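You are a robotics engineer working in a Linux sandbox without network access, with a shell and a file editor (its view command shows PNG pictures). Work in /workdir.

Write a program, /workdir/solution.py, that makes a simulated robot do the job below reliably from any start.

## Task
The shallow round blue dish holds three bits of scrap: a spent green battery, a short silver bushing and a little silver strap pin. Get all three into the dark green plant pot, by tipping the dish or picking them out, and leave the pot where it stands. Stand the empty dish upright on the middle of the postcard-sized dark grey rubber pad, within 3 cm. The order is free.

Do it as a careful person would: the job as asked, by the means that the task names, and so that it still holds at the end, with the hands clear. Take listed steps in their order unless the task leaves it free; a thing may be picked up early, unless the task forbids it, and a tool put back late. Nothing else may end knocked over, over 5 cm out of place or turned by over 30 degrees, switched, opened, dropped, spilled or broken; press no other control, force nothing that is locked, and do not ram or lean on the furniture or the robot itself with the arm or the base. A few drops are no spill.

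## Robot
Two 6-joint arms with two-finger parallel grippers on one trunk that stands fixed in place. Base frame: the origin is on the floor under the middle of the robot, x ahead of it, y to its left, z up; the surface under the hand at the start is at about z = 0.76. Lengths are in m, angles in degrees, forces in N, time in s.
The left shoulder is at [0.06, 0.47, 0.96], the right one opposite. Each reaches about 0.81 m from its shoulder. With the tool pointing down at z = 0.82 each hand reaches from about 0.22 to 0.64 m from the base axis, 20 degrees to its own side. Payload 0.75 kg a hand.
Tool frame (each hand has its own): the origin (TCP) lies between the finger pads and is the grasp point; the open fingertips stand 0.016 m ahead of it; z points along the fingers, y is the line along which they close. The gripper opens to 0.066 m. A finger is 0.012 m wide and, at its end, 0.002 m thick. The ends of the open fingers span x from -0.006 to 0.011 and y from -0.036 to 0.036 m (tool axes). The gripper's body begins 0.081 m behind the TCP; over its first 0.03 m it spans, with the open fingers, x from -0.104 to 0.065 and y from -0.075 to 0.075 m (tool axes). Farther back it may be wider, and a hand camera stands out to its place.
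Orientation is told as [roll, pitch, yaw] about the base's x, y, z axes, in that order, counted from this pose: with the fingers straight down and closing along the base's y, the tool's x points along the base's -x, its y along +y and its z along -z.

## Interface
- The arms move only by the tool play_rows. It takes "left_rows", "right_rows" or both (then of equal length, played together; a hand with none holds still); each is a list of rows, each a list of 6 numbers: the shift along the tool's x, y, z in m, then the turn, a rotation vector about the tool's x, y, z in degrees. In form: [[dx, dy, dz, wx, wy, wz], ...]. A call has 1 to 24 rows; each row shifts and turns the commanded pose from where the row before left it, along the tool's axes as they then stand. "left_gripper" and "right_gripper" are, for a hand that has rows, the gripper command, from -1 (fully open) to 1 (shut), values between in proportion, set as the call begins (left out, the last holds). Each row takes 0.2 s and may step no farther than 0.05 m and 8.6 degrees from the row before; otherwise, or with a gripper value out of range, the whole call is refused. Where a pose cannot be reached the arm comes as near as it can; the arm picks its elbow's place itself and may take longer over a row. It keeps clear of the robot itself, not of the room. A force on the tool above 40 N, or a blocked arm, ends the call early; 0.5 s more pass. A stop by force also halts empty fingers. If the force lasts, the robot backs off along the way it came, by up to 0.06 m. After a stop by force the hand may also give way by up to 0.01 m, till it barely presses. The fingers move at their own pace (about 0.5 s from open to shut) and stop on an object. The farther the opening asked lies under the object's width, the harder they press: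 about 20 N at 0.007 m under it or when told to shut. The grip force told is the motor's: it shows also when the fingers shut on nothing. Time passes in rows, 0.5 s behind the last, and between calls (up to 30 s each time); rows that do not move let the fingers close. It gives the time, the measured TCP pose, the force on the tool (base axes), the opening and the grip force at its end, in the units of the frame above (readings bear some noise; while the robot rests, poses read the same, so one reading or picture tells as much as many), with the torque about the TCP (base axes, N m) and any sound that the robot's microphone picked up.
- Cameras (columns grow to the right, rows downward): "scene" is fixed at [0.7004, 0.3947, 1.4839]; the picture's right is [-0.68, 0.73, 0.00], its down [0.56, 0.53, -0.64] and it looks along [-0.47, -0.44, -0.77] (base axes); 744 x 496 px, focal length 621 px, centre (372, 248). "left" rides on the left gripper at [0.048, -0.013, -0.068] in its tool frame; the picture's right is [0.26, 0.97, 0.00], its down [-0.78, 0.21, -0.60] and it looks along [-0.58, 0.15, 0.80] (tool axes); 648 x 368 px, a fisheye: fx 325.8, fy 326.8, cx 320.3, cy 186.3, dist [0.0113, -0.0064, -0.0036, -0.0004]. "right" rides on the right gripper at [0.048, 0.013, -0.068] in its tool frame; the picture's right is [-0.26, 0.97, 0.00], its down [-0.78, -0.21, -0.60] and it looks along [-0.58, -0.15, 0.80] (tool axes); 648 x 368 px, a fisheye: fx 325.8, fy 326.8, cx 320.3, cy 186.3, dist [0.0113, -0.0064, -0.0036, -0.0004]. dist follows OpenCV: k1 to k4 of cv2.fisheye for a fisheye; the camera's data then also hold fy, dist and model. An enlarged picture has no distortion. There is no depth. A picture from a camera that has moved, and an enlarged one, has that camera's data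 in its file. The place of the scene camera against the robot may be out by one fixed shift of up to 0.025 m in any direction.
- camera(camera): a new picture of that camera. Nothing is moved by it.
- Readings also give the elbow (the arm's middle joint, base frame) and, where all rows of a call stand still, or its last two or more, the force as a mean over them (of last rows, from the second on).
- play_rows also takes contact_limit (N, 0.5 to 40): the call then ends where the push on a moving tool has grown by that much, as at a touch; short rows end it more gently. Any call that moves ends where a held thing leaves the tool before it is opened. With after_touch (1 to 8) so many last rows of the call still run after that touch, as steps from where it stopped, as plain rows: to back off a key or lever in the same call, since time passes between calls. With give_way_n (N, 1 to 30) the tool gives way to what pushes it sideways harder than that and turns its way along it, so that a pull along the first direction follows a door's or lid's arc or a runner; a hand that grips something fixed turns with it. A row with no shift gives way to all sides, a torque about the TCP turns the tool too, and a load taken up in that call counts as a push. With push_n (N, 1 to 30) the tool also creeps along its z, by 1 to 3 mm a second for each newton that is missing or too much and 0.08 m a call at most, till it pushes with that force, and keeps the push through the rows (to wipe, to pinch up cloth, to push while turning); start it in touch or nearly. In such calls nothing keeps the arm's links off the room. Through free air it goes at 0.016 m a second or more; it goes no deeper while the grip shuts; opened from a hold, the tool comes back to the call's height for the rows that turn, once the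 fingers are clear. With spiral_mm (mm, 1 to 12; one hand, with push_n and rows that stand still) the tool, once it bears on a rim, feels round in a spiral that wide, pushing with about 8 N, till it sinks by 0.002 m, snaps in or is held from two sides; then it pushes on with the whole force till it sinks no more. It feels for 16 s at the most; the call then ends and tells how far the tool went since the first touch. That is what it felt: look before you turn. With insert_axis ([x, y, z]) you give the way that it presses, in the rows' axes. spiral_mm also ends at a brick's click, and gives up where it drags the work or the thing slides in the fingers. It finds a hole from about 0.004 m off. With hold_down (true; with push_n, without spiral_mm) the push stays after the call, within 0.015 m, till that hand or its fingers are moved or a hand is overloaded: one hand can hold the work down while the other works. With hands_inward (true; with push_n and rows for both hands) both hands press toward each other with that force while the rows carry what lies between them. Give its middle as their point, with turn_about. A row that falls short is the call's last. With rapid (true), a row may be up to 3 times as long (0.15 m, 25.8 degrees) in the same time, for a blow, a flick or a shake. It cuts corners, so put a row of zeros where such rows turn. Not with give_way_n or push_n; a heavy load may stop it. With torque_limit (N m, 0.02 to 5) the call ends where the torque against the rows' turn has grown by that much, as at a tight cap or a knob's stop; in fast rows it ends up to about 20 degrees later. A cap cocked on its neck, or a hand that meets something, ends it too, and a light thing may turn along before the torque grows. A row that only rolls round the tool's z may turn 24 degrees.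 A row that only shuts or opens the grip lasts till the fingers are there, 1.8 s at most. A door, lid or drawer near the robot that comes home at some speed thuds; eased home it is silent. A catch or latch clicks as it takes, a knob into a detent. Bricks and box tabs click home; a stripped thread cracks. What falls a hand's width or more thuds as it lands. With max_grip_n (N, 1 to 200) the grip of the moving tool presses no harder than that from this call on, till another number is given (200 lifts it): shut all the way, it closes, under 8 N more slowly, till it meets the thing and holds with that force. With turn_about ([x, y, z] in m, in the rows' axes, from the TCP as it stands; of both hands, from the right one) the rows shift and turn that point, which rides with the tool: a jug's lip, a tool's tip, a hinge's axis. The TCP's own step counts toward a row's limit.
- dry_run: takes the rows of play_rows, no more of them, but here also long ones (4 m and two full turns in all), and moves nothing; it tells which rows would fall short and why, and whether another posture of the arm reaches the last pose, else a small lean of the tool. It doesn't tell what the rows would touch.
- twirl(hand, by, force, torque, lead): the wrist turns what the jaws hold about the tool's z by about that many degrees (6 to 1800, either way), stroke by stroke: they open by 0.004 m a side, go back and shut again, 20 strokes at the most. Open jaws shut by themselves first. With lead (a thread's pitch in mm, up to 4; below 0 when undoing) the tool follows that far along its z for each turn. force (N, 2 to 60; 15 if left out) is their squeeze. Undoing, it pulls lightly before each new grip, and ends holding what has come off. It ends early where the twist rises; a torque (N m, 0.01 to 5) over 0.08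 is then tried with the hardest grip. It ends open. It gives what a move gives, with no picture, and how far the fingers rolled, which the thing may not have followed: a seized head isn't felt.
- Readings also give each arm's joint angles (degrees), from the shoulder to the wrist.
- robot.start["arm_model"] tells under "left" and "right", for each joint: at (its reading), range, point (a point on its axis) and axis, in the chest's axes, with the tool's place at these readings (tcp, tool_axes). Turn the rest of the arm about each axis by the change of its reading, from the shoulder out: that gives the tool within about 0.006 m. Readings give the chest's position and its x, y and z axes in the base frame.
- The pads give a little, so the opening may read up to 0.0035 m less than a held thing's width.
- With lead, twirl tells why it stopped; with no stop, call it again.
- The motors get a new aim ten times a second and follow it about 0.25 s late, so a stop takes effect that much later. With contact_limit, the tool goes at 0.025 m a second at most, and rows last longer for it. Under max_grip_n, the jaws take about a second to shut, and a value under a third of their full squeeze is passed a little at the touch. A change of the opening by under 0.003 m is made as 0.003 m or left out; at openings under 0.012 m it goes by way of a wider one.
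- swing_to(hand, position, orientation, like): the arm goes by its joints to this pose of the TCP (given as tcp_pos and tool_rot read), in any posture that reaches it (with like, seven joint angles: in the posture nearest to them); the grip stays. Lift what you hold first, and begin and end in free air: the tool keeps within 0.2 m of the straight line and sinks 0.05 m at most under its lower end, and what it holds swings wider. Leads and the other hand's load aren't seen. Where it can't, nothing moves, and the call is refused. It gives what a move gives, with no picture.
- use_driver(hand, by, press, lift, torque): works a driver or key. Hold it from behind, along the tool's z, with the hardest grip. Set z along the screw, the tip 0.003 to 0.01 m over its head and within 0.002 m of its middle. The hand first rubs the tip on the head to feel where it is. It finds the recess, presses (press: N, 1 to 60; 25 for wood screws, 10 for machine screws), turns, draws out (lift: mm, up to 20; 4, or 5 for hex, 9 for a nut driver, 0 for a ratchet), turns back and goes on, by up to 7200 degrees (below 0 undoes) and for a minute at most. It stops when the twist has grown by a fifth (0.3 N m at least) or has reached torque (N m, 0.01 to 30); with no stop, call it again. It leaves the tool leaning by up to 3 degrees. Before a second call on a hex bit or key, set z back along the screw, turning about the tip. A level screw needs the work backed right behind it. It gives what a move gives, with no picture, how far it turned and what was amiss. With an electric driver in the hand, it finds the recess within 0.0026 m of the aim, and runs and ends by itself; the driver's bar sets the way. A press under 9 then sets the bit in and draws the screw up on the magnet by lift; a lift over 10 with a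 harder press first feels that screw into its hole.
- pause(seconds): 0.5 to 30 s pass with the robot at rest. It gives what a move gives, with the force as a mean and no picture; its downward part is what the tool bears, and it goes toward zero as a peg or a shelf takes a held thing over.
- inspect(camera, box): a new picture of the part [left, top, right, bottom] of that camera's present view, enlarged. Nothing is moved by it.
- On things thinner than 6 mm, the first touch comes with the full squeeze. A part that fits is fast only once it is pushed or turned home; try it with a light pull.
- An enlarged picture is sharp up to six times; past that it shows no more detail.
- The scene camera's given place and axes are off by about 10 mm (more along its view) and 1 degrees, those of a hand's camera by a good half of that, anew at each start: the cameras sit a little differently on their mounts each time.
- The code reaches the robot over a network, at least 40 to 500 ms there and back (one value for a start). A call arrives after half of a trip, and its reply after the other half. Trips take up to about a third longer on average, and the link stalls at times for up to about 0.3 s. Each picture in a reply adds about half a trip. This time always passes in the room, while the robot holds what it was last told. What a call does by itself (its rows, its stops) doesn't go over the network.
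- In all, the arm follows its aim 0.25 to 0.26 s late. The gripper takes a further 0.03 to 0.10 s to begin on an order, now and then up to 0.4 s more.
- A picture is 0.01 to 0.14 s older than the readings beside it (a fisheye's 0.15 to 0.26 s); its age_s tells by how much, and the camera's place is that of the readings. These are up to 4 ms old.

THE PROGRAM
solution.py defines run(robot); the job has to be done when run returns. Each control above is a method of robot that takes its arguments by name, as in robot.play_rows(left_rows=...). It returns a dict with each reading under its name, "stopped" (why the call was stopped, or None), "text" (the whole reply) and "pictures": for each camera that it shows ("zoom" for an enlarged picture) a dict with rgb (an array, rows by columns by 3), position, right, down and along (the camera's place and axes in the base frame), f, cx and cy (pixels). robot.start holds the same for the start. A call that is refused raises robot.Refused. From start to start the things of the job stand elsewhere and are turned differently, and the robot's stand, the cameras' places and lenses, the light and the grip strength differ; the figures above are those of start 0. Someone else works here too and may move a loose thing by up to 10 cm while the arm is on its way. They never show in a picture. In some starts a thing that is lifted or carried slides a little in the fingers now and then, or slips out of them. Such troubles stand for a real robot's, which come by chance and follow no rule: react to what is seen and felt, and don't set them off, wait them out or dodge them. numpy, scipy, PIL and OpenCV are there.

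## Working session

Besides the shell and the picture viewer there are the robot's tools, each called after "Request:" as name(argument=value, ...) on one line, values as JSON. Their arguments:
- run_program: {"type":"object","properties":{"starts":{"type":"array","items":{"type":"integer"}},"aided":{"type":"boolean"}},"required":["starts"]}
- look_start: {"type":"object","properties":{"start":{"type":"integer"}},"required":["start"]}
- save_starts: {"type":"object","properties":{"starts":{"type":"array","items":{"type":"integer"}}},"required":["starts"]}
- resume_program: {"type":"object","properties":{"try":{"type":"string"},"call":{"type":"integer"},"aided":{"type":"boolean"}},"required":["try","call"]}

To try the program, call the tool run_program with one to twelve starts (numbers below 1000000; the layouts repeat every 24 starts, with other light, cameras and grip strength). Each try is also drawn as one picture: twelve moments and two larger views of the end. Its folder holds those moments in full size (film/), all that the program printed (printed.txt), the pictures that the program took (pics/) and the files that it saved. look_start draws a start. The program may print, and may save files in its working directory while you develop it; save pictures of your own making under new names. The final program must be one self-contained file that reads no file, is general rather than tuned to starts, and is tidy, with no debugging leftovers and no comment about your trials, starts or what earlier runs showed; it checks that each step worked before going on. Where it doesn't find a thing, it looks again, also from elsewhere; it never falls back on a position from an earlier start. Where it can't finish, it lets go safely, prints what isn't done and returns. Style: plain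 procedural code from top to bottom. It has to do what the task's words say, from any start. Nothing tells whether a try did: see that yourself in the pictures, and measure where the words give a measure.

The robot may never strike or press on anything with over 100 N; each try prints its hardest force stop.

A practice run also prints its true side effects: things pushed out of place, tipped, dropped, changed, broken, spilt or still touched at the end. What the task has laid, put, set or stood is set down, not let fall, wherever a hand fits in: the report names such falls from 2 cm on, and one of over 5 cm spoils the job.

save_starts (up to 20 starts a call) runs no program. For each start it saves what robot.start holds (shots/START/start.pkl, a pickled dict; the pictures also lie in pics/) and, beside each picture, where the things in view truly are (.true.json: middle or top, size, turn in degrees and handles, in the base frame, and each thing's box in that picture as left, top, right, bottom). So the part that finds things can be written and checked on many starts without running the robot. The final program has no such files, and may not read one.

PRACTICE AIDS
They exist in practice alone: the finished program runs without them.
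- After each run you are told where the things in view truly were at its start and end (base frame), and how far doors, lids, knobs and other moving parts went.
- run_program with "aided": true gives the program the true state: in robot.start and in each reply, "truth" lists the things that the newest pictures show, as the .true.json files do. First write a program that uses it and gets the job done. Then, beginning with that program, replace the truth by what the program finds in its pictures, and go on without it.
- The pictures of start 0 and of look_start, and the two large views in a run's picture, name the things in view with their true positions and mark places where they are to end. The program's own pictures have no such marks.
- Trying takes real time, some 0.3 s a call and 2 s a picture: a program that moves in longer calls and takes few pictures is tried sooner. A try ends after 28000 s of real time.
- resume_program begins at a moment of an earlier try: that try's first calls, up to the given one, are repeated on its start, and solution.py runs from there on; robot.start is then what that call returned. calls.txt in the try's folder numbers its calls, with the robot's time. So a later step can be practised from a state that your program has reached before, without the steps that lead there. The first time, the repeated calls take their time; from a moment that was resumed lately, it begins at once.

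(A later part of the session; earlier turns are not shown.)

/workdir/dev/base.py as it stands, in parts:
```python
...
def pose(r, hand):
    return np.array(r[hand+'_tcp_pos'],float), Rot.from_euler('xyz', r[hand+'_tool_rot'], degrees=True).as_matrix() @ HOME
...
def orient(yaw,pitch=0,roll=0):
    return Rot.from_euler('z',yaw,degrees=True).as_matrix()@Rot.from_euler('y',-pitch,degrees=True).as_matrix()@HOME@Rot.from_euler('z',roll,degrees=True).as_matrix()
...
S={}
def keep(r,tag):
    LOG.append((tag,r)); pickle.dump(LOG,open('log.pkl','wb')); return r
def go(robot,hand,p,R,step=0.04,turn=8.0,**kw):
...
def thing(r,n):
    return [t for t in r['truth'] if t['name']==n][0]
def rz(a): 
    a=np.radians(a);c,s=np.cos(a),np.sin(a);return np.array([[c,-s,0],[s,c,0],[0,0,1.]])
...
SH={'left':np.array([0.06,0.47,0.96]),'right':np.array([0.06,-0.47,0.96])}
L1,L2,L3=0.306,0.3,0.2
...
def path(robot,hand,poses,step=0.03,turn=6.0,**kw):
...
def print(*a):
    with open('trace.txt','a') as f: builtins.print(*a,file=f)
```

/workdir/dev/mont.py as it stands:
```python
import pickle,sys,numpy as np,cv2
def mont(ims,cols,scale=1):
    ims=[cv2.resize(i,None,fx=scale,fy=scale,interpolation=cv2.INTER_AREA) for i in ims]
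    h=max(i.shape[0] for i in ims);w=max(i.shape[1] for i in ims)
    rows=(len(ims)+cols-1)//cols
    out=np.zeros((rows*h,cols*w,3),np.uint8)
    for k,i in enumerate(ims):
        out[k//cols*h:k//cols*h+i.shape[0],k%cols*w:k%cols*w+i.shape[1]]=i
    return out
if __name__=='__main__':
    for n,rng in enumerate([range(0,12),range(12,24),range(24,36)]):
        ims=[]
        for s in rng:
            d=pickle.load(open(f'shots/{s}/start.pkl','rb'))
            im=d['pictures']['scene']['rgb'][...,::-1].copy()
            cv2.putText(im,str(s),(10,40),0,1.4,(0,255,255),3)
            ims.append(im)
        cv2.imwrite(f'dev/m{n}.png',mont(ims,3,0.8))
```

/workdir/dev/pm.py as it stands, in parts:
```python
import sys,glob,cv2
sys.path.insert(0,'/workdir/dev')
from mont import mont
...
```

Request:
run_program(starts=[2,3,4,5,6,7,8,9], aided=true)

```text
start 2: the program ran to its end; ended at 28 s after 20 calls; force stops 0; side effects: none; picture: runs/005_start2/film.png
truly, at the start (base frame, m): aa battery middle [0.462, 0.08, 0.774], turned -90.0 degrees; plant pot middle [0.446, -0.064, 0.803], turned -106.0 degrees; tuner bushing middle [0.434, 0.064, 0.775], turned -90.0 degrees; strap pin middle [0.434, 0.096, 0.772], turned -90.0 degrees; pick dish middle [0.45, 0.08, 0.772], turned -90.0 degrees; parts pad middle [0.29, 0.067, 0.761], turned -139.0 degrees; buffing cloth middle [0.603, 0.278, 0.763], its own corners [[0.496, 0.374, 0.763], [0.504, 0.178, 0.763], [0.703, 0.185, 0.763], [0.695, 0.382, 0.763]], 100% lying open; sanding block middle [0.57, -0.13, 0.773], turned -20.0 degrees
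truly, at the end (base frame, m): aa battery middle [0.445, 0.074, 0.774], turned -97.0 degrees; plant pot middle [0.446, -0.064, 0.803], turned -106.0 degrees; tuner bushing middle [0.426, 0.063, 0.775], turned -90.0 degrees; strap pin middle [0.427, 0.095, 0.772], turned -99.0 degrees; pick dish middle [0.448, 0.078, 0.772], turned -97.0 degrees; parts pad middle [0.29, 0.067, 0.761], turned -139.0 degrees; buffing cloth middle [0.603, 0.278, 0.763], its own corners [[0.496, 0.374, 0.763], [0.504, 0.178, 0.763], [0.703, 0.185, 0.763], [0.695, 0.382, 0.763]], 100% lying open; rosewood blank middle [0.67, 0.0, 0.763], turned -87.0 degrees; sanding block middle [0.57, -0.13, 0.773], turned -20.0 degrees; hex key middle [0.78, 0.14, 0.762], turned -80.0 degrees; cross screwdriver middle [0.55, -0.36, 0.775], turned -82.0 degrees; guitar pick middle [0.531, 0.508, 0.761], turned 60.0 degrees; flat screwdriver middle [0.605, -0.36, 0.775], turned -86.0 degrees; guitar lead middle [0.796, 0.386, 0.812]

start 3: the program ran to its end; ended at 28 s after 20 calls; force stops 0; side effects: none; picture: runs/005_start3/film.png
truly, at the start (base frame, m): aa battery middle [0.512, 0.18, 0.774], turned -90.0 degrees; plant pot middle [0.405, -0.093, 0.803], turned 51.0 degrees; tuner bushing middle [0.484, 0.164, 0.775], turned -90.0 degrees; strap pin middle [0.484, 0.196, 0.772], turned -90.0 degrees; pick dish middle [0.5, 0.18, 0.772], turned -90.0 degrees; parts pad middle [0.316, 0.192, 0.761], turned 178.0 degrees; sanding block middle [0.62, -0.03, 0.773], turned -20.0 degrees
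truly, at the end (base frame, m): aa battery middle [0.498, 0.17, 0.774], turned -114.0 degrees; plant pot middle [0.405, -0.093, 0.803], turned 51.0 degrees; tuner bushing middle [0.473, 0.167, 0.775], turned -109.0 degrees; strap pin middle [0.484, 0.188, 0.772], turned -87.0 degrees; pick dish middle [0.495, 0.173, 0.772], turned -99.0 degrees; parts pad middle [0.316, 0.192, 0.761], turned 178.0 degrees; buffing cloth middle [0.653, 0.378, 0.763], its own corners [[0.546, 0.475, 0.763], [0.554, 0.278, 0.763], [0.753, 0.285, 0.763], [0.745, 0.482, 0.763]], 100% lying open; rosewood blank middle [0.72, 0.1, 0.763], turned -87.0 degrees; sanding block middle [0.62, -0.03, 0.773], turned -20.0 degrees; hex key middle [0.83, 0.24, 0.762], turned -80.0 degrees; cross screwdriver middle [0.6, -0.26, 0.775], turned -82.0 degrees

start 4: the program ran to its end; ended at 28 s after 20 calls; force stops 0; side effects: pick dish was dropped, not set down; picture: runs/005_start4/film.png
truly, at the start (base frame, m): aa battery middle [0.462, 0.03, 0.774], turned -90.0 degrees; plant pot middle [0.365, -0.119, 0.803], turned -134.0 degrees; tuner bushing middle [0.434, 0.014, 0.775], turned -90.0 degrees; strap pin middle [0.434, 0.046, 0.772], turned -90.0 degrees; pick dish middle [0.45, 0.03, 0.772], turned -90.0 degrees; parts pad middle [0.304, 0.033, 0.761], turned 176.0 degrees; sanding block middle [0.57, -0.18, 0.773], turned -20.0 degrees; buffing cloth middle [0.603, 0.228, 0.763], its own corners [[0.496, 0.325, 0.763], [0.504, 0.128, 0.763], [0.703, 0.135, 0.763], [0.695, 0.332, 0.763]], 100% lying open; rosewood blank middle [0.67, -0.05, 0.763], turned -87.0 degrees; cross screwdriver middle [0.55, -0.41, 0.775], turned -82.0 degrees
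truly, at the end (base frame, m): aa battery middle [0.433, 0.105, 0.774], turned -81.0 degrees; plant pot middle [0.365, -0.119, 0.803], turned -134.0 degrees; tuner bushing middle [0.401, 0.106, 0.772], turned 171.0 degrees; strap pin middle [0.416, 0.124, 0.772], turned -14.0 degrees; pick dish middle [0.418, 0.103, 0.772], turned -93.0 degrees; parts pad middle [0.304, 0.033, 0.761], turned 176.0 degrees; buffing cloth middle [0.603, 0.228, 0.763], its own corners [[0.496, 0.325, 0.763], [0.504, 0.128, 0.763], [0.703, 0.135, 0.763], [0.695, 0.332, 0.763]], 100% lying open; rosewood blank middle [0.67, -0.05, 0.763], turned -87.0 degrees; sanding block middle [0.57, -0.18, 0.773], turned -20.0 degrees; hex key middle [0.78, 0.09, 0.762], turned -80.0 degrees; cross screwdriver middle [0.55, -0.41, 0.775], turned -82.0 degrees; flat screwdriver middle [0.605, -0.41, 0.775], turned -86.0 degrees; guitar lead middle [0.796, 0.336, 0.812]

start 5: the program ran to its end; ended at 33 s after 20 calls; force stops 0; side effects: none; picture: runs/005_start5/film.png
truly, at the start (base frame, m): aa battery middle [0.462, 0.13, 0.774], turned -90.0 degrees; plant pot middle [0.42, -0.138, 0.803], turned 167.0 degrees; tuner bushing middle [0.434, 0.114, 0.775], turned -90.0 degrees; strap pin middle [0.434, 0.146, 0.772], turned -90.0 degrees; pick dish middle [0.45, 0.13, 0.772], turned -90.0 degrees; parts pad middle [0.281, 0.002, 0.761], turned 22.0 degrees; sanding block middle [0.57, -0.08, 0.773], turned -20.0 degrees; cross screwdriver middle [0.55, -0.31, 0.775], turned -82.0 degrees; buffing cloth middle [0.603, 0.328, 0.763], its own corners [[0.496, 0.425, 0.763], [0.504, 0.228, 0.763], [0.703, 0.235, 0.763], [0.695, 0.432, 0.763]], 100% lying open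; flat screwdriver middle [0.605, -0.31, 0.775], turned -86.0 degrees
truly, at the end (base frame, m): aa battery middle [0.444, 0.123, 0.774], turned -97.0 degrees; plant pot middle [0.42, -0.138, 0.803], turned 167.0 degrees; tuner bushing middle [0.424, 0.113, 0.775], turned -95.0 degrees; strap pin middle [0.426, 0.143, 0.772], turned -105.0 degrees; pick dish middle [0.445, 0.127, 0.772], turned -99.0 degrees; parts pad middle [0.281, 0.002, 0.761], turned 22.0 degrees; buffing cloth middle [0.603, 0.328, 0.763], its own corners [[0.496, 0.425, 0.763], [0.504, 0.228, 0.763], [0.703, 0.235, 0.763], [0.695, 0.432, 0.763]], 100% lying open; rosewood blank middle [0.67, 0.05, 0.763], turned -87.0 degrees; sanding block middle [0.57, -0.08, 0.773], turned -20.0 degrees; hex key middle [0.78, 0.19, 0.762], turned -80.0 degrees; cross screwdriver middle [0.55, -0.31, 0.775], turned -82.0 degrees; flat screwdriver middle [0.605, -0.31, 0.775], turned -86.0 degrees

start 6: the program ran to its end; ended at 31 s after 20 calls; force stops 0; side effects: none; picture: runs/005_start6/film.png
truly, at the start (base frame, m): aa battery middle [0.512, 0.18, 0.774], turned -90.0 degrees; plant pot middle [0.446, -0.101, 0.803], turned 122.0 degrees; tuner bushing middle [0.484, 0.164, 0.775], turned -90.0 degrees; strap pin middle [0.484, 0.196, 0.772], turned -90.0 degrees; pick dish middle [0.5, 0.18, 0.772], turned -90.0 degrees; parts pad middle [0.323, 0.17, 0.761], turned 58.0 degrees; sanding block middle [0.62, -0.03, 0.773], turned -20.0 degrees
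truly, at the end (base frame, m): aa battery middle [0.507, 0.177, 0.774], turned -88.0 degrees; plant pot middle [0.446, -0.101, 0.803], turned 122.0 degrees; tuner bushing middle [0.482, 0.164, 0.775], turned -92.0 degrees; strap pin middle [0.483, 0.194, 0.772], turned -92.0 degrees; pick dish middle [0.498, 0.177, 0.772], turned -92.0 degrees; parts pad middle [0.323, 0.17, 0.761], turned 58.0 degrees; buffing cloth middle [0.653, 0.378, 0.763], its own corners [[0.546, 0.474, 0.763], [0.554, 0.278, 0.763], [0.753, 0.285, 0.763], [0.745, 0.482, 0.763]], 100% lying open; rosewood blank middle [0.72, 0.1, 0.763], turned -87.0 degrees; sanding block middle [0.62, -0.03, 0.773], turned -20.0 degrees; hex key middle [0.83, 0.24, 0.762], turned -80.0 degrees; cross screwdriver middle [0.6, -0.26, 0.775], turned -82.0 degrees

start 7: the program ran to its end; ended at 33 s after 20 calls; force stops 0; side effects: none; picture: runs/005_start7/film.png
truly, at the start (base frame, m): aa battery middle [0.512, 0.18, 0.774], turned -90.0 degrees; plant pot middle [0.491, 0.014, 0.803], turned 156.0 degrees; tuner bushing middle [0.484, 0.164, 0.775], turned -90.0 degrees; strap pin middle [0.484, 0.196, 0.772], turned -90.0 degrees; pick dish middle [0.5, 0.18, 0.772], turned -90.0 degrees; parts pad middle [0.369, -0.033, 0.761], turned -76.0 degrees; sanding block middle [0.62, -0.03, 0.773], turned -20.0 degrees; cross screwdriver middle [0.6, -0.26, 0.775], turned -82.0 degrees; buffing cloth middle [0.653, 0.378, 0.763], its own corners [[0.546, 0.475, 0.763], [0.554, 0.278, 0.763], [0.753, 0.285, 0.763], [0.745, 0.482, 0.763]], 100% lying open; flat screwdriver middle [0.655, -0.26, 0.775], turned -86.0 degrees
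truly, at the end (base frame, m): aa battery middle [0.488, 0.171, 0.774], turned -162.0 degrees; plant pot middle [0.491, 0.014, 0.803], turned 156.0 degrees; tuner bushing middle [0.467, 0.176, 0.775], turned -70.0 degrees; strap pin middle [0.48, 0.183, 0.772], turned -161.0 degrees; pick dish middle [0.493, 0.173, 0.772], turned -113.0 degrees; parts pad middle [0.369, -0.033, 0.761], turned -76.0 degrees; buffing cloth middle [0.653, 0.378, 0.763], its own corners [[0.546, 0.475, 0.763], [0.554, 0.278, 0.763], [0.753, 0.285, 0.763], [0.745, 0.482, 0.763]], 100% lying open; rosewood blank middle [0.72, 0.1, 0.763], turned -87.0 degrees; sanding block middle [0.62, -0.03, 0.773], turned -20.0 degrees; hex key middle [0.83, 0.24, 0.762], turned -80.0 degrees; guitar pick middle [0.581, 0.608, 0.761], turned 60.0 degrees; cross screwdriver middle [0.6, -0.26, 0.775], turned -82.0 degrees

start 8: the program ran to its end; ended at 31 s after 20 calls; force stops 0; side effects: none; picture: runs/005_start8/film.png
truly, at the start (base frame, m): aa battery middle [0.462, 0.03, 0.774], turned -90.0 degrees; plant pot middle [0.44, -0.135, 0.803], turned -1.0 degrees; tuner bushing middle [0.434, 0.014, 0.775], turned -90.0 degrees; strap pin middle [0.434, 0.046, 0.772], turned -90.0 degrees; pick dish middle [0.45, 0.03, 0.772], turned -90.0 degrees; parts pad middle [0.305, -0.11, 0.761], turned 32.0 degrees; sanding block middle [0.57, -0.18, 0.773], turned -20.0 degrees; buffing cloth middle [0.603, 0.228, 0.763], its own corners [[0.496, 0.325, 0.763], [0.504, 0.128, 0.763], [0.703, 0.135, 0.763], [0.695, 0.332, 0.763]], 100% lying open; cross screwdriver middle [0.55, -0.41, 0.775], turned -82.0 degrees; rosewood blank middle [0.67, -0.05, 0.763], turned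 -87.0 degrees
truly, at the end (base frame, m): aa battery middle [0.446, 0.023, 0.774], turned -108.0 degrees; plant pot middle [0.44, -0.135, 0.803], turned -1.0 degrees; tuner bushing middle [0.418, 0.02, 0.775], turned -101.0 degrees; strap pin middle [0.424, 0.047, 0.772], turned -109.0 degrees; pick dish middle [0.442, 0.029, 0.772], turned -104.0 degrees; parts pad middle [0.305, -0.11, 0.761], turned 32.0 degrees; buffing cloth middle [0.603, 0.228, 0.763], its own corners [[0.496, 0.325, 0.763], [0.504, 0.128, 0.763], [0.703, 0.135, 0.763], [0.695, 0.332, 0.763]], 100% lying open; rosewood blank middle [0.67, -0.05, 0.763], turned -87.0 degrees; sanding block middle [0.57, -0.18, 0.773], turned -20.0 degrees; hex key middle [0.78, 0.09, 0.762], turned -80.0 degrees; cross screwdriver middle [0.55, -0.41, 0.775], turned -82.0 degrees; flat screwdriver middle [0.605, -0.41, 0.775], turned -86.0 degrees; guitar lead middle [0.796, 0.336, 0.812]

start 9: the program ran to its end; ended at 34 s after 20 calls; force stops 0; side effects: none; picture: runs/005_start9/film.png
truly, at the start (base frame, m): aa battery middle [0.462, 0.13, 0.774], turned -90.0 degrees; plant pot middle [0.463, -0.124, 0.803], turned -2.0 degrees; tuner bushing middle [0.434, 0.114, 0.775], turned -90.0 degrees; strap pin middle [0.434, 0.146, 0.772], turned -90.0 degrees; pick dish middle [0.45, 0.13, 0.772], turned -90.0 degrees; parts pad middle [0.301, 0.055, 0.761], turned 113.0 degrees; sanding block middle [0.57, -0.08, 0.773], turned -20.0 degrees; buffing cloth middle [0.603, 0.328, 0.763], its own corners [[0.496, 0.424, 0.763], [0.504, 0.228, 0.763], [0.703, 0.235, 0.763], [0.695, 0.432, 0.763]], 100% lying open
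truly, at the end (base frame, m): aa battery middle [0.465, 0.143, 0.78], turned -31.0 degrees; plant pot middle [0.463, -0.124, 0.803], turned -2.0 degrees; tuner bushing middle [0.477, 0.134, 0.772], turned 171.0 degrees; strap pin middle [0.454, 0.129, 0.773], turned -15.0 degrees; pick dish middle [0.458, 0.131, 0.772], turned -76.0 degrees; parts pad middle [0.301, 0.055, 0.761], turned 113.0 degrees; buffing cloth middle [0.603, 0.328, 0.763], its own corners [[0.496, 0.424, 0.763], [0.504, 0.228, 0.763], [0.703, 0.235, 0.763], [0.695, 0.432, 0.763]], 100% lying open; rosewood blank middle [0.67, 0.05, 0.763], turned -87.0 degrees; sanding block middle [0.57, -0.08, 0.773], turned -20.0 degrees; hex key middle [0.78, 0.19, 0.762], turned -80.0 degrees; cross screwdriver middle [0.55, -0.31, 0.775], turned -82.0 degrees; flat screwdriver middle [0.605, -0.31, 0.775], turned -86.0 degrees; guitar lead middle [0.796, 0.436, 0.812]
```

```bash
cd /workdir; for s in 4 9; do echo == $s; grep -v "^    " runs/005_start$s/trace.txt | sed -E 's/err mm.* w /w /; s/\[[-0-9., ]*\] \[/[/' | cut -c1-200 | sed -n '6,16p';  grep "dish in tool" runs/005_start$s/trace.txt | sed -n '4,14p'; done; for s in 2 3 5 6 7 8; do echo == $s; grep "dish in tool" runs/005_start$s/trace.txt | sed -n '4,12p' | sed -E 's/dish in tool//; s/\[0\.[^]]*\]//' | tr -d '\n' | tr -s ' '; echo; done
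```

```text
== 4
left t 9.0 cmd [0.434 0.071 0.786] w 0.0043 33.0 None []
left t 9.9 cmd [0.433 0.072 0.817] w 0.0043 32.7 None []
left t 10.9 cmd [0.433 0.072 0.847] w 0.0043 32.9 None []
STOP stopped in row 4 (left hand): the held thing left the tool; the commanded pose is now the measured one
left t 12.8 cmd [0.433 0.072 0.927] w 0.0 25.8 stopped in row 4 (left hand): the held thing left the tool; the commanded pose is now the measured one ['stopped in row 4 (left hand): the held thing lef
left t 14.4 cmd [ 0.433 -0.028  0.927] w 0.0 25.4 None []
left t 16.5 cmd [0.333 0.072 0.927] w 0.0 26.2 None []
left t 18.1 cmd [0.433 0.072 0.927] w 0.0 25.7 None []
left t 20.3 cmd [0.333 0.172 0.927] w 0.0 26.0 None []
left t 22.6 cmd [0.433 0.072 0.827] w 0.0 25.7 None []
left t 24.3 cmd [0.433 0.072 0.787] w 0.0 25.9 None []
      dish in tool [  4. -30.  38.] [0.447, 0.028, 0.773] 3
      dish in tool [  4. -31.  38.] [0.441, 0.033, 0.777] 4
      dish in tool [  4. -30.  38.] [0.44, 0.034, 0.806] 4
      dish in tool [ -3.  72. 115.] [0.428, 0.083, 0.772] 0
      dish in tool [-38. 155.  73.] [0.428, 0.083, 0.772] 0
      dish in tool [-93.  35. 126.] [0.428, 0.083, 0.772] 0
      dish in tool [ -4.  74. 119.] [0.428, 0.083, 0.772] 0
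      dish in tool [-59. -41. 173.] [0.428, 0.083, 0.772] 0
      dish in tool [-1. 25. 35.] [0.428, 0.083, 0.772] 0
      dish in tool [-1. 12.  5.] [0.429, 0.082, 0.772] 0
      dish in tool [-1. 23.  6.] [0.427, 0.088, 0.772] 0
== 9
left t 11.4 cmd [0.429 0.168 0.786] w 0.0039 31.9 None []
left t 12.7 cmd [0.428 0.17  0.817] w 0.0037 32.2 None []
left t 13.9 cmd [0.428 0.17  0.847] w 0.0037 31.9 None []
left t 15.6 cmd [0.428 0.17  0.927] w 0.0037 31.8 None []
left t 17.4 cmd [0.428 0.07  0.927] w 0.0037 32.0 None []
left t 19.9 cmd [0.328 0.17  0.927] w 0.0037 32.0 None []
left t 21.8 cmd [0.428 0.17  0.927] w 0.0037 32.1 None []
left t 24.3 cmd [0.328 0.27  0.927] w 0.0037 31.7 None []
left t 26.9 cmd [0.428 0.17  0.827] w 0.0037 32.1 None []
left t 29.3 cmd [0.428 0.17  0.787] w 0.0037 31.8 None []
left t 31.0 cmd [0.428 0.17  0.787] w 0.0225 0.1 None []
      dish in tool [ -7. -35.  34.] [0.458, 0.13, 0.777] 10
      dish in tool [ -7. -34.  36.] [0.454, 0.133, 0.79] 10
      dish in tool [ -5. -35.  35.] [0.45, 0.133, 0.817] 11
      dish in tool [ -1. -37.  34.] [0.449, 0.129, 0.899] 11
      dish in tool [  1. -36.  34.] [0.45, 0.03, 0.917] 11
      dish in tool [  1. -37.  36.] [0.351, 0.125, 0.906] 11
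      dish in tool [ -1. -36.  35.] [0.449, 0.128, 0.917] 11
      dish in tool [ -1. -37.  36.] [0.355, 0.227, 0.911] 10
      dish in tool [ -6. -35.  36.] [0.455, 0.133, 0.815] 10
      dish in tool [ -8. -33.  37.] [0.46, 0.132, 0.778] 9
      dish in tool [ -6. -30.  41.] [0.458, 0.131, 0.772] 0
== 2
 [ 4. -32. 36.] 4 [ 4. -33. 37.] 3 [ 4. -32. 36.] 4 [ 3. -32. 37.] 4 [ 3. -32. 36.] 4 [ 3. -32. 36.] 4 [ 3. -32. 36.] 4 [ 3. -31. 36.] 4 [ 4. -33. 36.] 4
== 3
 [ 5. -31. 42.] 1 [ 6. -30. 42.] 3 [ 5. -29. 42.] 4 [ 4. -28. 43.] 4 [ 2. -27. 43.] 3 [ 3. -28. 43.] 4 [ 4. -28. 44.] 3 [ 6. -28. 43.] 4 [ 7. -29. 42.] 3
== 5
 [ 7. -32. 37.] 5 [ 6. -31. 38.] 5 [ 6. -31. 37.] 5 [ 3. -31. 37.] 5 [ 4. -31. 37.] 6 [ 3. -31. 37.] 5 [ 4. -31. 38.] 5 [ 4. -30. 38.] 5 [ 6. -30. 38.] 5
== 6
 [ 3. -31. 37.] 1 [ 3. -30. 36.] 1 [ 4. -31. 36.] 2 [ 4. -31. 37.] 2 [ 5. -31. 37.] 1 [ 5. -31. 37.] 2 [ 5. -31. 37.] 1 [ 6. -32. 37.] 1 [ 3. -31. 37.] 1
== 7
 [ 13. -33. 35.] 14 [ 12. -32. 38.] 11 [ 11. -31. 38.] 12 [ 8. -31. 39.] 12 [ 10. -33. 37.] 13 [ 8. -32. 37.] 12 [ 8. -31. 38.] 13 [ 7. -29. 37.] 12 [ 12. -31. 38.] 12
== 8
 [ 11. -30. 39.] 5 [ 10. -29. 38.] 5 [ 9. -29. 39.] 5 [ 7. -28. 39.] 6 [ 6. -29. 40.] 6 [ 7. -29. 39.] 6 [ 7. -28. 39.] 6 [ 7. -28. 39.] 5 [ 10. -28. 39.] 6
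```

```bash
cd /workdir; cp dev/base.py solution.py; cat >> solution.py <<'E'
NAMES=('pick dish','aa battery','tuner bushing','strap pin','plant pot','parts pad')
def look(robot,tag,cam='left'):
    r=keep(robot.camera(camera=cam),tag)
    print('   ',tag,[(t['name'][:9],t['centre'],t['tilt'],t['yaw']) for t in r['truth'] if t['name'] in NAMES])
    return r
def mv(robot,poses,name=None,**kw):
    r=path(robot,'left',poses,**kw)
    p,R=pose(r,'left')
    if r['stopped']: S['left']=(p,R)
    for t in r.get('truth',[]):
        if t['name']==name: print('      in tool',(R.T@(np.array(t['centre'])-p)*1000).round(),t['centre'],t['tilt'])
    return r
def settle(robot,p,R,n=2,**kw):
    r=mv(robot,[(p,R)],**kw)
    for k in range(n):
        e=p-pose(r,'left')[0]
        if np.linalg.norm(e)<0.002:break
        r=mv(robot,[(S['left'][0]+e*0.8,R)])
    return r
def lean(p,lim=0.585):
    az=np.degrees(np.arctan2(*(p-SH['left'])[1::-1]))
    for t in range(0,80,2):
        R=orient(az,t)
        if np.linalg.norm(p-L3*R[:,2]-SH['left'])<lim:break
    return az,t
def run(robot):
    r=robot.start
    for h in ('left','right'): S[h]=pose(r,h)
    go(robot,'right',[0.3,-0.4,1.05],orient(0))
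    r=look(robot,'scene','scene')
    for name,yaw in (('aa battery',-90),('tuner bushing',0),('strap pin',-40)):
        d=np.array(thing(r,'pick dish')['centre'])
        az,t=lean(d+[0,0,0.01]);R=orient(az,t)@rz(az-yaw)
        settle(robot,d+[0,0,0.08],R,left_gripper=0.2,n=0)
        r=look(robot,'above')
        if not [t for t in r['truth'] if t['name']==name]: continue
        c=np.array(thing(r,name)['centre']);c[2]=0.769
        p=c-0.016*R[:,2]
        settle(robot,p+[0,0,0.03],R)
        r=look(robot,'near')
        mv(robot,[(S['left'][0]-[0,0,0.031],R)],name,step=0.008)
        mv(robot,[S['left']]*3,name,left_gripper=1.0)
        for dz in (0.03,0.07,0.13):
            r=mv(robot,[(p+[0,0,dz],R)],name,step=0.02)
        r=look(robot,'held','scene')
        if pose and name:
            pot=np.array(thing(r,'plant pot')['centre'])+[0,0,0.0425]
            az,t=lean(pot+[0,0,0.03]);R2=orient(az,t)@rz(60)
            settle(robot,pot+[0,0,0.04]-0.012*R2[:,2],R2,n=1,name=name)
            look(robot,'overpot')
            mv(robot,[(S['left'][0]-[0,0,0.05],R2)],name,step=0.015)
            mv(robot,[S['left']]*3,name,left_gripper=0.3)
            mv(robot,[(S['left'][0]+[0,0,0.08],R2)],name,step=0.02)
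        r=look(robot,'after','scene')
E
```

```text
(no output)
```

Request:
run_program(starts=[4,10,11,12], aided=true)

```text
start 4: the program ran to its end; ended at 68 s after 59 calls; force stops 1, the hardest at 40 N; side effects: none; picture: runs/006_start4/film.png
truly, at the start (base frame, m): aa battery middle [0.462, 0.03, 0.774], turned -90.0 degrees; plant pot middle [0.365, -0.119, 0.803], turned -134.0 degrees; tuner bushing middle [0.434, 0.014, 0.775], turned -90.0 degrees; strap pin middle [0.434, 0.046, 0.772], turned -90.0 degrees; pick dish middle [0.45, 0.03, 0.772], turned -90.0 degrees; parts pad middle [0.304, 0.033, 0.761], turned 176.0 degrees; sanding block middle [0.57, -0.18, 0.773], turned -20.0 degrees; buffing cloth middle [0.603, 0.228, 0.763], its own corners [[0.496, 0.325, 0.763], [0.504, 0.128, 0.763], [0.703, 0.135, 0.763], [0.695, 0.332, 0.763]], 100% lying open; rosewood blank middle [0.67, -0.05, 0.763], turned -87.0 degrees; cross screwdriver middle [0.55, -0.41, 0.775], turned -82.0 degrees
truly, at the end (base frame, m): aa battery middle [0.357, -0.102, 0.771], turned -111.0 degrees; plant pot middle [0.368, -0.106, 0.803], turned -122.0 degrees; tuner bushing middle [0.377, -0.093, 0.772], turned 156.0 degrees; strap pin middle [0.429, 0.04, 0.772], turned -88.0 degrees; pick dish middle [0.446, 0.026, 0.772], turned -88.0 degrees; parts pad middle [0.304, 0.033, 0.761], turned 176.0 degrees; sanding block middle [0.57, -0.18, 0.773], turned -20.0 degrees; rosewood blank middle [0.67, -0.05, 0.763], turned -87.0 degrees; cross screwdriver middle [0.55, -0.41, 0.775], turned -82.0 degrees; brass control plate middle [0.71, -0.25, 0.761], turned -70.0 degrees; flat screwdriver middle [0.605, -0.41, 0.775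], turned -86.0 degrees; buffing cloth middle [0.603, 0.228, 0.763], its own corners [[0.496, 0.325, 0.763], [0.504, 0.128, 0.763], [0.703, 0.135, 0.763], [0.695, 0.332, 0.763]], 100% lying open; brass slide middle [0.78, -0.18, 0.79], turned -90.0 degrees

start 10: the program ran to its end; ended at 72 s after 58 calls; force stops 0; side effects: none; picture: runs/006_start10/film.png
truly, at the start (base frame, m): aa battery middle [0.462, 0.03, 0.774], turned -90.0 degrees; plant pot middle [0.458, -0.089, 0.803], turned -116.0 degrees; tuner bushing middle [0.434, 0.014, 0.775], turned -90.0 degrees; strap pin middle [0.434, 0.046, 0.772], turned -90.0 degrees; pick dish middle [0.45, 0.03, 0.772], turned -90.0 degrees; parts pad middle [0.312, -0.17, 0.761], turned 103.0 degrees; sanding block middle [0.57, -0.18, 0.773], turned -20.0 degrees; cross screwdriver middle [0.55, -0.41, 0.775], turned -82.0 degrees; flat screwdriver middle [0.605, -0.41, 0.775], turned -86.0 degrees; buffing cloth middle [0.603, 0.228, 0.763], its own corners [[0.496, 0.325, 0.763], [0.504, 0.128, 0.763], [0.703, 0.135, 0.763], [0.695, 0.332, 0.763]], 100% lying open; rosewood blank middle [0.67, -0.05, 0.763], turned -87.0 degrees; brass control plate middle [0.71, -0.25, 0.761], turned -70.0 degrees
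truly, at the end (base frame, m): aa battery middle [0.45, -0.086, 0.771], turned -123.0 degrees; plant pot middle [0.457, -0.088, 0.803], turned -116.0 degrees; tuner bushing middle [0.454, -0.105, 0.769], turned 144.0 degrees; strap pin middle [0.415, 0.041, 0.772], turned -100.0 degrees; pick dish middle [0.44, 0.029, 0.772], turned -105.0 degrees; parts pad middle [0.312, -0.17, 0.761], turned 103.0 degrees; sanding block middle [0.57, -0.18, 0.773], turned -20.0 degrees; rosewood blank middle [0.67, -0.05, 0.763], turned -87.0 degrees; brass control plate middle [0.71, -0.25, 0.761], turned -70.0 degrees; cross screwdriver middle [0.55, -0.41, 0.775], turned -82.0 degrees; brass slide middle [0.78, -0.18, 0.79], turned -90.0 degrees; flat screwdriver middle [0.605, -0.41, 0.775], turned -86.0 degrees; buffing cloth middle [0.603, 0.228, 0.763], its own corners [[0.496, 0.325, 0.763], [0.504, 0.128, 0.763], [0.703, 0.135, 0.763], [0.695, 0.332, 0.763]], 100% lying open; buffing compound bar middle [0.775, -0.36, 0.771], turned -96.0 degrees; pliers middle [0.688, -0.43, 0.768], turned 85.0 degrees

start 11: the program ran to its end; ended at 72 s after 57 calls; force stops 0; side effects: none; picture: runs/006_start11/film.png
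truly, at the start (base frame, m): aa battery middle [0.462, 0.08, 0.774], turned -90.0 degrees; plant pot middle [0.388, -0.112, 0.803], turned -155.0 degrees; tuner bushing middle [0.434, 0.064, 0.775], turned -90.0 degrees; strap pin middle [0.434, 0.096, 0.772], turned -90.0 degrees; pick dish middle [0.45, 0.08, 0.772], turned -90.0 degrees; parts pad middle [0.332, 0.104, 0.761], turned 83.0 degrees; sanding block middle [0.57, -0.13, 0.773], turned -20.0 degrees; buffing cloth middle [0.603, 0.278, 0.763], its own corners [[0.496, 0.375, 0.763], [0.504, 0.178, 0.763], [0.703, 0.185, 0.763], [0.695, 0.382, 0.763]], 100% lying open; cross screwdriver middle [0.55, -0.36, 0.775], turned -82.0 degrees; flat screwdriver middle [0.605, -0.36, 0.775], turned -86.0 degrees
truly, at the end (base frame, m): aa battery middle [0.377, -0.102, 0.771], turned -125.0 degrees; plant pot middle [0.385, -0.108, 0.803], turned -155.0 degrees; tuner bushing middle [0.395, -0.122, 0.769], turned -171.0 degrees; strap pin middle [0.436, 0.095, 0.772], turned -90.0 degrees; pick dish middle [0.452, 0.081, 0.772], turned -91.0 degrees; parts pad middle [0.332, 0.104, 0.761], turned 83.0 degrees; sanding block middle [0.57, -0.13, 0.773], turned -20.0 degrees; cross screwdriver middle [0.55, -0.36, 0.775], turned -82.0 degrees; rosewood blank middle [0.67, 0.0, 0.763], turned -87.0 degrees; flat screwdriver middle [0.605, -0.36, 0.775], turned -86.0 degrees; brass control plate middle [0.71, -0.2, 0.761], turned -70.0 degrees; brass slide middle [0.78, -0.13, 0.79], turned -90.0 degrees; pliers middle [0.688, -0.38, 0.768], turned 85.0 degrees

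start 12: the program ran to its end; ended at 82 s after 57 calls; force stops 0; side effects: none; picture: runs/006_start12/film.png
truly, at the start (base frame, m): aa battery middle [0.512, 0.18, 0.774], turned -90.0 degrees; plant pot middle [0.508, -0.071, 0.803], turned -127.0 degrees; tuner bushing middle [0.484, 0.164, 0.775], turned -90.0 degrees; strap pin middle [0.484, 0.196, 0.772], turned -90.0 degrees; pick dish middle [0.5, 0.18, 0.772], turned -90.0 degrees; parts pad middle [0.344, 0.201, 0.761], turned -64.0 degrees; sanding block middle [0.62, -0.03, 0.773], turned -20.0 degrees; cross screwdriver middle [0.6, -0.26, 0.775], turned -82.0 degrees; flat screwdriver middle [0.655, -0.26, 0.775], turned -86.0 degrees
truly, at the end (base frame, m): aa battery middle [0.493, -0.06, 0.771], turned -124.0 degrees; plant pot middle [0.501, -0.065, 0.803], turned -128.0 degrees; tuner bushing middle [0.519, -0.057, 0.769], turned -122.0 degrees; strap pin middle [0.47, 0.189, 0.772], turned -93.0 degrees; pick dish middle [0.492, 0.182, 0.772], turned -92.0 degrees; parts pad middle [0.344, 0.201, 0.761], turned -64.0 degrees; sanding block middle [0.62, -0.03, 0.773], turned -20.0 degrees; cross screwdriver middle [0.6, -0.26, 0.775], turned -82.0 degrees; flat screwdriver middle [0.655, -0.26, 0.775], turned -86.0 degrees; brass control plate middle [0.76, -0.1, 0.761], turned -70.0 degrees; rosewood blank middle [0.72, 0.1, 0.763], turned -87.0 degrees; brass slide middle [0.83, -0.03, 0.79], turned -90.0 degrees; pliers middle [0.738, -0.28, 0.768], turned 85.0 degrees; buffing compound bar middle [0.825, -0.21, 0.771], turned -96.0 degrees; polisher switch middle [0.901, -0.23, 0.811], turned to -24.0 degrees (shut -24.0, open 24.0)
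truly, parts that move: polisher switch turns from -24 (shut) to 24 (open) degrees: -24 at the start, -24 to -24 on the way, -24 at the end
```

```bash
cd /workdir; sed -E 's/ deg \[[^]]*\]//; s/ cmd / /; s/None //; s/ \[\]//' runs/006_start4/trace.txt | cut -c1-250 | grep -v "^    [a-z]" | head -56; grep -h STOP runs/006*/trace.txt | cut -c1-200; for s in 10 11 12; do grep -E "^    after" runs/006_start$s/trace.txt | grep -o "('plant pot[^)]*)"| tr '\n' ' '; echo; done
```

```text
right t 2.2 [ 0.3  -0.4   1.05] err mm [ 3.   2.2 -3.5] F [10.1, 3.7, 2.4] w 0.0659 0.1 [16.1, -19.9, 0.0, 112.9, 0.6, 87.0, 15.9]
left t 5.9 [0.45  0.03  0.852] err mm [-2.1 -0.6  3.1] F [-21.1, 24.2, -2.3] w 0.0259 0.2 [48.7, 55.7, 0.0, 39.0, -0.1, 83.4, -41.0]
left t 7.0 [0.462 0.03  0.815] err mm [-1.2 -0.7  2.9] F [-20.9, 22.1, 1.1] w 0.0259 0.1 [47.7, 60.9, 0.0, 36.1, 0.0, 81.3, -42.2]
left t 7.8 [0.463 0.031 0.813] err mm [-0.3 -1.5  4.4] F [-12.7, 12.2, 2.5] w 0.0259 0.1 [47.6, 61.0, 0.0, 36.0, 0.0, 80.9, -42.3]
left t 8.5 [0.462 0.032 0.811] err mm [ 0.5 -3.1  4.9] F [7.4, -8.7, 4.0] w 0.0259 0.0 [47.6, 61.1, 0.0, 36.1, 0.0, 80.4, -42.3]
left t 10.0 [0.462 0.032 0.78 ] err mm [ 1.9 -3.9  9.4] F [4.6, -6.2, 4.8] w 0.0259 0.0 [47.6, 63.1, 0.0, 37.2, 0.0, 77.0, -42.3]
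      in tool [ 3. -2. 15.] [0.462, 0.03, 0.774] 0
left t 11.8 [0.462 0.032 0.78 ] err mm [ 1.5 -3.4  6.8] F [4.5, -5.1, 6.9] w 0.013 33.3 [47.6, 63.1, 0.0, 37.6, 0.0, 76.7, -42.3]
      in tool [ 1.  0. 13.] [0.464, 0.029, 0.774] 2
left t 12.8 [0.462 0.03  0.815] err mm [ -2.2   2.2 -16.1] F [-9.2, 9.4, -4.8] w 0.0135 0.2 [47.6, 63.0, 0.0, 35.5, 0.0, 81.2, -42.3]
      in tool [ 1.  1. 13.] [0.46, 0.034, 0.786] 2
left t 13.7 [0.462 0.03  0.855] err mm [ -2.9   3.  -25.7] F [-2.2, 2.2, -8.1] w 0.013 33.3 [47.6, 62.5, 0.0, 30.6, 0.0, 87.4, -42.3]
      in tool [ 2.  0. 13.] [0.459, 0.035, 0.816] 3
left t 15.1 [0.462 0.03  0.915] err mm [-1.1  1.1 -6.4] F [-9.3, 10.1, -0.2] w 0.013 33.1 [47.6, 62.2, 0.0, 16.1, 0.0, 99.7, -42.3]
      in tool [ 2. -1. 14.] [0.46, 0.033, 0.895] 1
left t 17.2 [ 0.363 -0.114  0.896] err mm [  0.4   4.1 -25.9] F [14.7, -27.9, -1.2] w 0.013 33.1 [62.5, 53.1, 0.0, 44.4, -0.2, 58.5, -59.9]
      in tool [ 2. -1. 15.] [0.366, -0.113, 0.856] 22
left t 18.0 [ 0.362 -0.118  0.917] err mm [ -1.    4.3 -27.5] F [-4.2, 9.9, -7.1] w 0.013 32.8 [62.7, 53.1, 0.0, 40.9, -0.2, 61.9, -60.0]
left t 19.5 [ 0.362 -0.118  0.867] err mm [ 1.   0.2 -0.1] F [2.9, -5.9, 5.0] w 0.013 33.2 [62.7, 53.1, 0.0, 45.8, -0.2, 54.7, -60.0]
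      in tool [ 2. -1. 15.] [0.367, -0.121, 0.853] 24
left t 20.9 [ 0.362 -0.118  0.867] err mm [ 0.8  1.4 -5. ] F [3.1, -6.6, 4.1] w 0.023 0.1 [62.7, 53.2, 0.0, 46.7, -0.3, 53.9, -60.0]
      in tool [ 16. -30.  85.] [0.365, -0.123, 0.771] 23
left t 22.4 [ 0.362 -0.118  0.947] err mm [ -0.4   3.7 -25.2] F [-6.2, 13.0, -6.5] w 0.023 0.0 [62.8, 52.9, 0.0, 35.1, -0.3, 67.7, -60.0]
      in tool [ 25. -47. 141.] [0.365, -0.123, 0.771] 23
left t 27.4 [0.45  0.03  0.852] err mm [-2.   0.6 -4.2] F [-22.4, 25.0, -2.4] w 0.0259 0.2 [48.6, 55.4, 0.0, 41.1, -0.1, 81.4, 48.1]
left t 28.5 [0.434 0.014 0.815] err mm [2.7 2.4 0.7] F [4.2, -5.1, 4.8] w 0.0259 0.1 [50.3, 57.5, 0.0, 43.1, -0.1, 76.7, 50.2]
left t 29.3 [0.431 0.013 0.814] err mm [ 1.   2.6 -3.3] F [-14.9, 18.7, 2.4] w 0.0259 0.0 [50.7, 58.0, 0.0, 43.2, -0.1, 76.7, 50.6]
left t 30.0 [0.432 0.012 0.818] err mm [ 0.6  2.5 -4. ] F [-19.8, 26.1, 0.3] w 0.0259 0.1 [50.7, 58.1, 0.0, 42.4, -0.1, 77.4, 50.6]
left t 31.5 [0.432 0.012 0.787] err mm [ 2.3 -0.7  3.1] F [0.5, 0.0, 6.4] w 0.0259 0.0 [50.8, 60.5, 0.0, 42.4, -0.1, 74.4, 50.7]
      in tool [ 4. -2. 14.] [0.431, 0.009, 0.776] 1
left t 32.9 [0.432 0.012 0.787] err mm [ 1.7 -1.   1.5] F [-1.4, 2.7, 7.3] w 0.0065 32.9 [50.8, 60.6, 0.0, 42.4, -0.1, 74.3, 50.7]
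      in tool [ 4.  2. 13.] [0.431, 0.013, 0.775] 1
left t 33.9 [0.434 0.014 0.815] err mm [ -4.5   3.3 -26.9] F [10.2, -14.2, -5.8] w 0.0065 32.7 [50.8, 60.6, 0.0, 42.4, -0.1, 76.8, 50.7]
      in tool [ 3.  2. 12.] [0.426, 0.02, 0.776] 2
left t 34.8 [0.434 0.014 0.855] err mm [ -5.4   5.2 -32.2] F [-2.0, 1.9, -8.3] w 0.0065 32.6 [50.8, 58.4, 0.0, 40.0, -0.1, 82.1, 50.6]
      in tool [ 3.  2. 13.] [0.425, 0.022, 0.81] 3
left t 36.2 [0.434 0.014 0.915] err mm [ -4.3   4.1 -31.4] F [-2.5, 1.5, -7.8] w 0.0065 32.7 [50.8, 57.6, 0.0, 30.0, -0.1, 92.9, 50.6]
      in tool [ 3.  2. 13.] [0.426, 0.021, 0.871] 2
STOP stopped in row 6 (left hand): the force on the tool passed its limit at 40 N (the readings are from after the stop); the commanded pose is now the measured one
left t 38.0 [ 0.363 -0.114  0.896] err mm [ 55.8 107.8 -10.9] F [-13.7, 17.4, -3.8] w 0.0065 33.5 stopped in row 6 (left hand): the force on the tool passed its limit at 40 N (the readings are from after the stop); the commanded pose is now the measu
      in tool [ 4.  2. 12.] [0.417, -0.003, 0.873] 4
left t 41.9 [ 0.374 -0.093  0.894] err mm [  1.9   4.4 -18.3] F [8.1, -14.8, -3.3] w 0.0065 32.7 [60.4, 48.9, 0.0, 51.5, 0.4, 55.7, -61.7] ['stops so far: 1, the hardest at 40 N']
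left t 43.4 [ 0.374 -0.093  0.844] err mm [ 4.6 -0.5 12.8] F [1.1, -2.5, 5.5] w 0.0065 33.1 [60.4, 49.3, 0.0, 55.3, 0.6, 48.5, -61.7] ['stops so far: 1, the hardest at 40 N']
      in tool [ 6. -1. 14.] [0.384, -0.093, 0.843] 25
left t 45.2 [ 0.374 -0.093  0.844] err mm [ 3.8 -0.1 10.5] F [-4.7, 5.5, -0.4] w 0.0235 0.0 [60.4, 49.4, 0.0, 55.4, 0.7, 48.6, -61.7] ['stops so far: 1, the hardest at 40 N']
      in tool [  8. -28.  76.] [0.376, -0.104, 0.774] 5
left t 46.6 [ 0.374 -0.093  0.924] err mm [  0.9   3.4 -24.7] F [0.1, 2.1, -8.6] w 0.0235 0.2 [60.5, 48.1, 0.0, 48.5, 0.7, 59.6, -62.1] ['stops so far: 1, the hardest at 40 N']
      in tool [ 24. -41. 118.] [0.377, -0.093, 0.772] 0
left t 50.3 [0.446 0.026 0.852] err mm [-0.4 -1.9  5.9] F [-22.0, 25.6, -1.9] w 0.0265 0.1 [49.2, 56.0, 0.0, 38.0, -0.2, 83.7, 9.0] ['stops so far: 1, the hardest at 40 N']
left t 51.4 [0.429 0.04  0.815] err mm [ -0.9   5.1 -14.7] F [20.7, -23.1, -4.7] w 0.0265 0.1 [49.2, 53.0, 0.0, 55.1, -0.2, 71.6, 9.3] ['stops so far: 1, the hardest at 40 N']
left t 52.2 [0.429 0.036 0.827] err mm [ -2.    6.8 -17.1] F [-4.7, 5.7, -7.5] w 0.0265 0.1 [49.3, 52.7, 0.0, 53.7, -0.2, 73.5, 9.5] ['stops so far: 1, the hardest at 40 N']
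left t 53.0 [0.43  0.034 0.831] err mm [ -1.4   6.2 -13.4] F [-6.7, 8.3, -5.1] w 0.0265 0.1 [49.4, 52.7, 0.0, 52.2, -0.2, 74.7, 9.6] ['stops so far: 1, the hardest at 40 N']
left t 54.5 [0.43  0.034 0.8  ] err mm [ 3.5 -1.6 11. ] F [2.4, -1.9, 6.0] w 0.0265 0.1 [49.5, 53.6, 0.0, 51.9, -0.2, 71.8, 9.8] ['stops so far: 1, the hardest at 40 N']
      in tool [10.  3. 39.] [0.429, 0.04, 0.772] 0
left t 55.8 [0.43  0.034 0.8  ] err mm [ 2.8 -1.6  9.3] F [-4.7, 6.5, 3.3] w 0.0 22.9 [49.6, 53.7, 0.0, 51.9, -0.1, 71.8, 9.8] ['stops so far: 1, the hardest at 40 N']
      in tool [10.  3. 37.] [0.429, 0.04, 0.772] 0
STOP stopped in row 6 (left hand): the force on the tool passed its limit at 40 N (the readings are from after the stop); the commanded pose is now the measured one
('plant pot', [0.458, -0.09, 0.803], 0, -116.0) ('plant pot', [0.458, -0.09, 0.803], 0, -116.0) ('plant pot', [0.457, -0.088, 0.803], 0, -116.0) 
('plant pot', [0.387, -0.111, 0.803], 0, -155.0) ('plant pot', [0.386, -0.108, 0.803], 0, -155.0) ('plant pot', [0.385, -0.108, 0.803], 0, -155.0) 
('plant pot', [0.507, -0.07, 0.803], 0, -127.0) ('plant pot', [0.506, -0.069, 0.803], 0, -127.0) ('plant pot', [0.501, -0.065, 0.803], 0, -128.0) 
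```

```bash
cd /workdir; cat > dev/lm.py <<'E'
import sys,pickle,cv2
sys.path.insert(0,'/workdir/dev')
from mont import mont
# lm.py cols scale tags(comma) runs...
cols,sc,tags=int(sys.argv[1]),float(sys.argv[2]),sys.argv[3].split(',')
ims=[]
for d in sys.argv[4:]:
    for k,(tag,r) in enumerate(pickle.load(open(d+'/log.pkl','rb'))):
        if tag in tags or tags==['all']:
            for c,p in r['pictures'].items():
                im=p['rgb'][...,::-1].copy()
                if im.shape[0]>368: im=cv2.resize(im,None,fx=368/im.shape[0],fy=368/im.shape[0],interpolation=cv2.INTER_AREA)
                cv2.putText(im,'%s %d %s'%(d.split('start')[-1],k,tag),(5,22),0,0.7,(0,255,255),2);ims.append(im)
cv2.imwrite('/workdir/dev/a.png',mont(ims,cols,sc))
E
python3 dev/lm.py 3 0.85 above,near,overpot runs/006_start10 runs/006_start12
```

```text
(no output)
```

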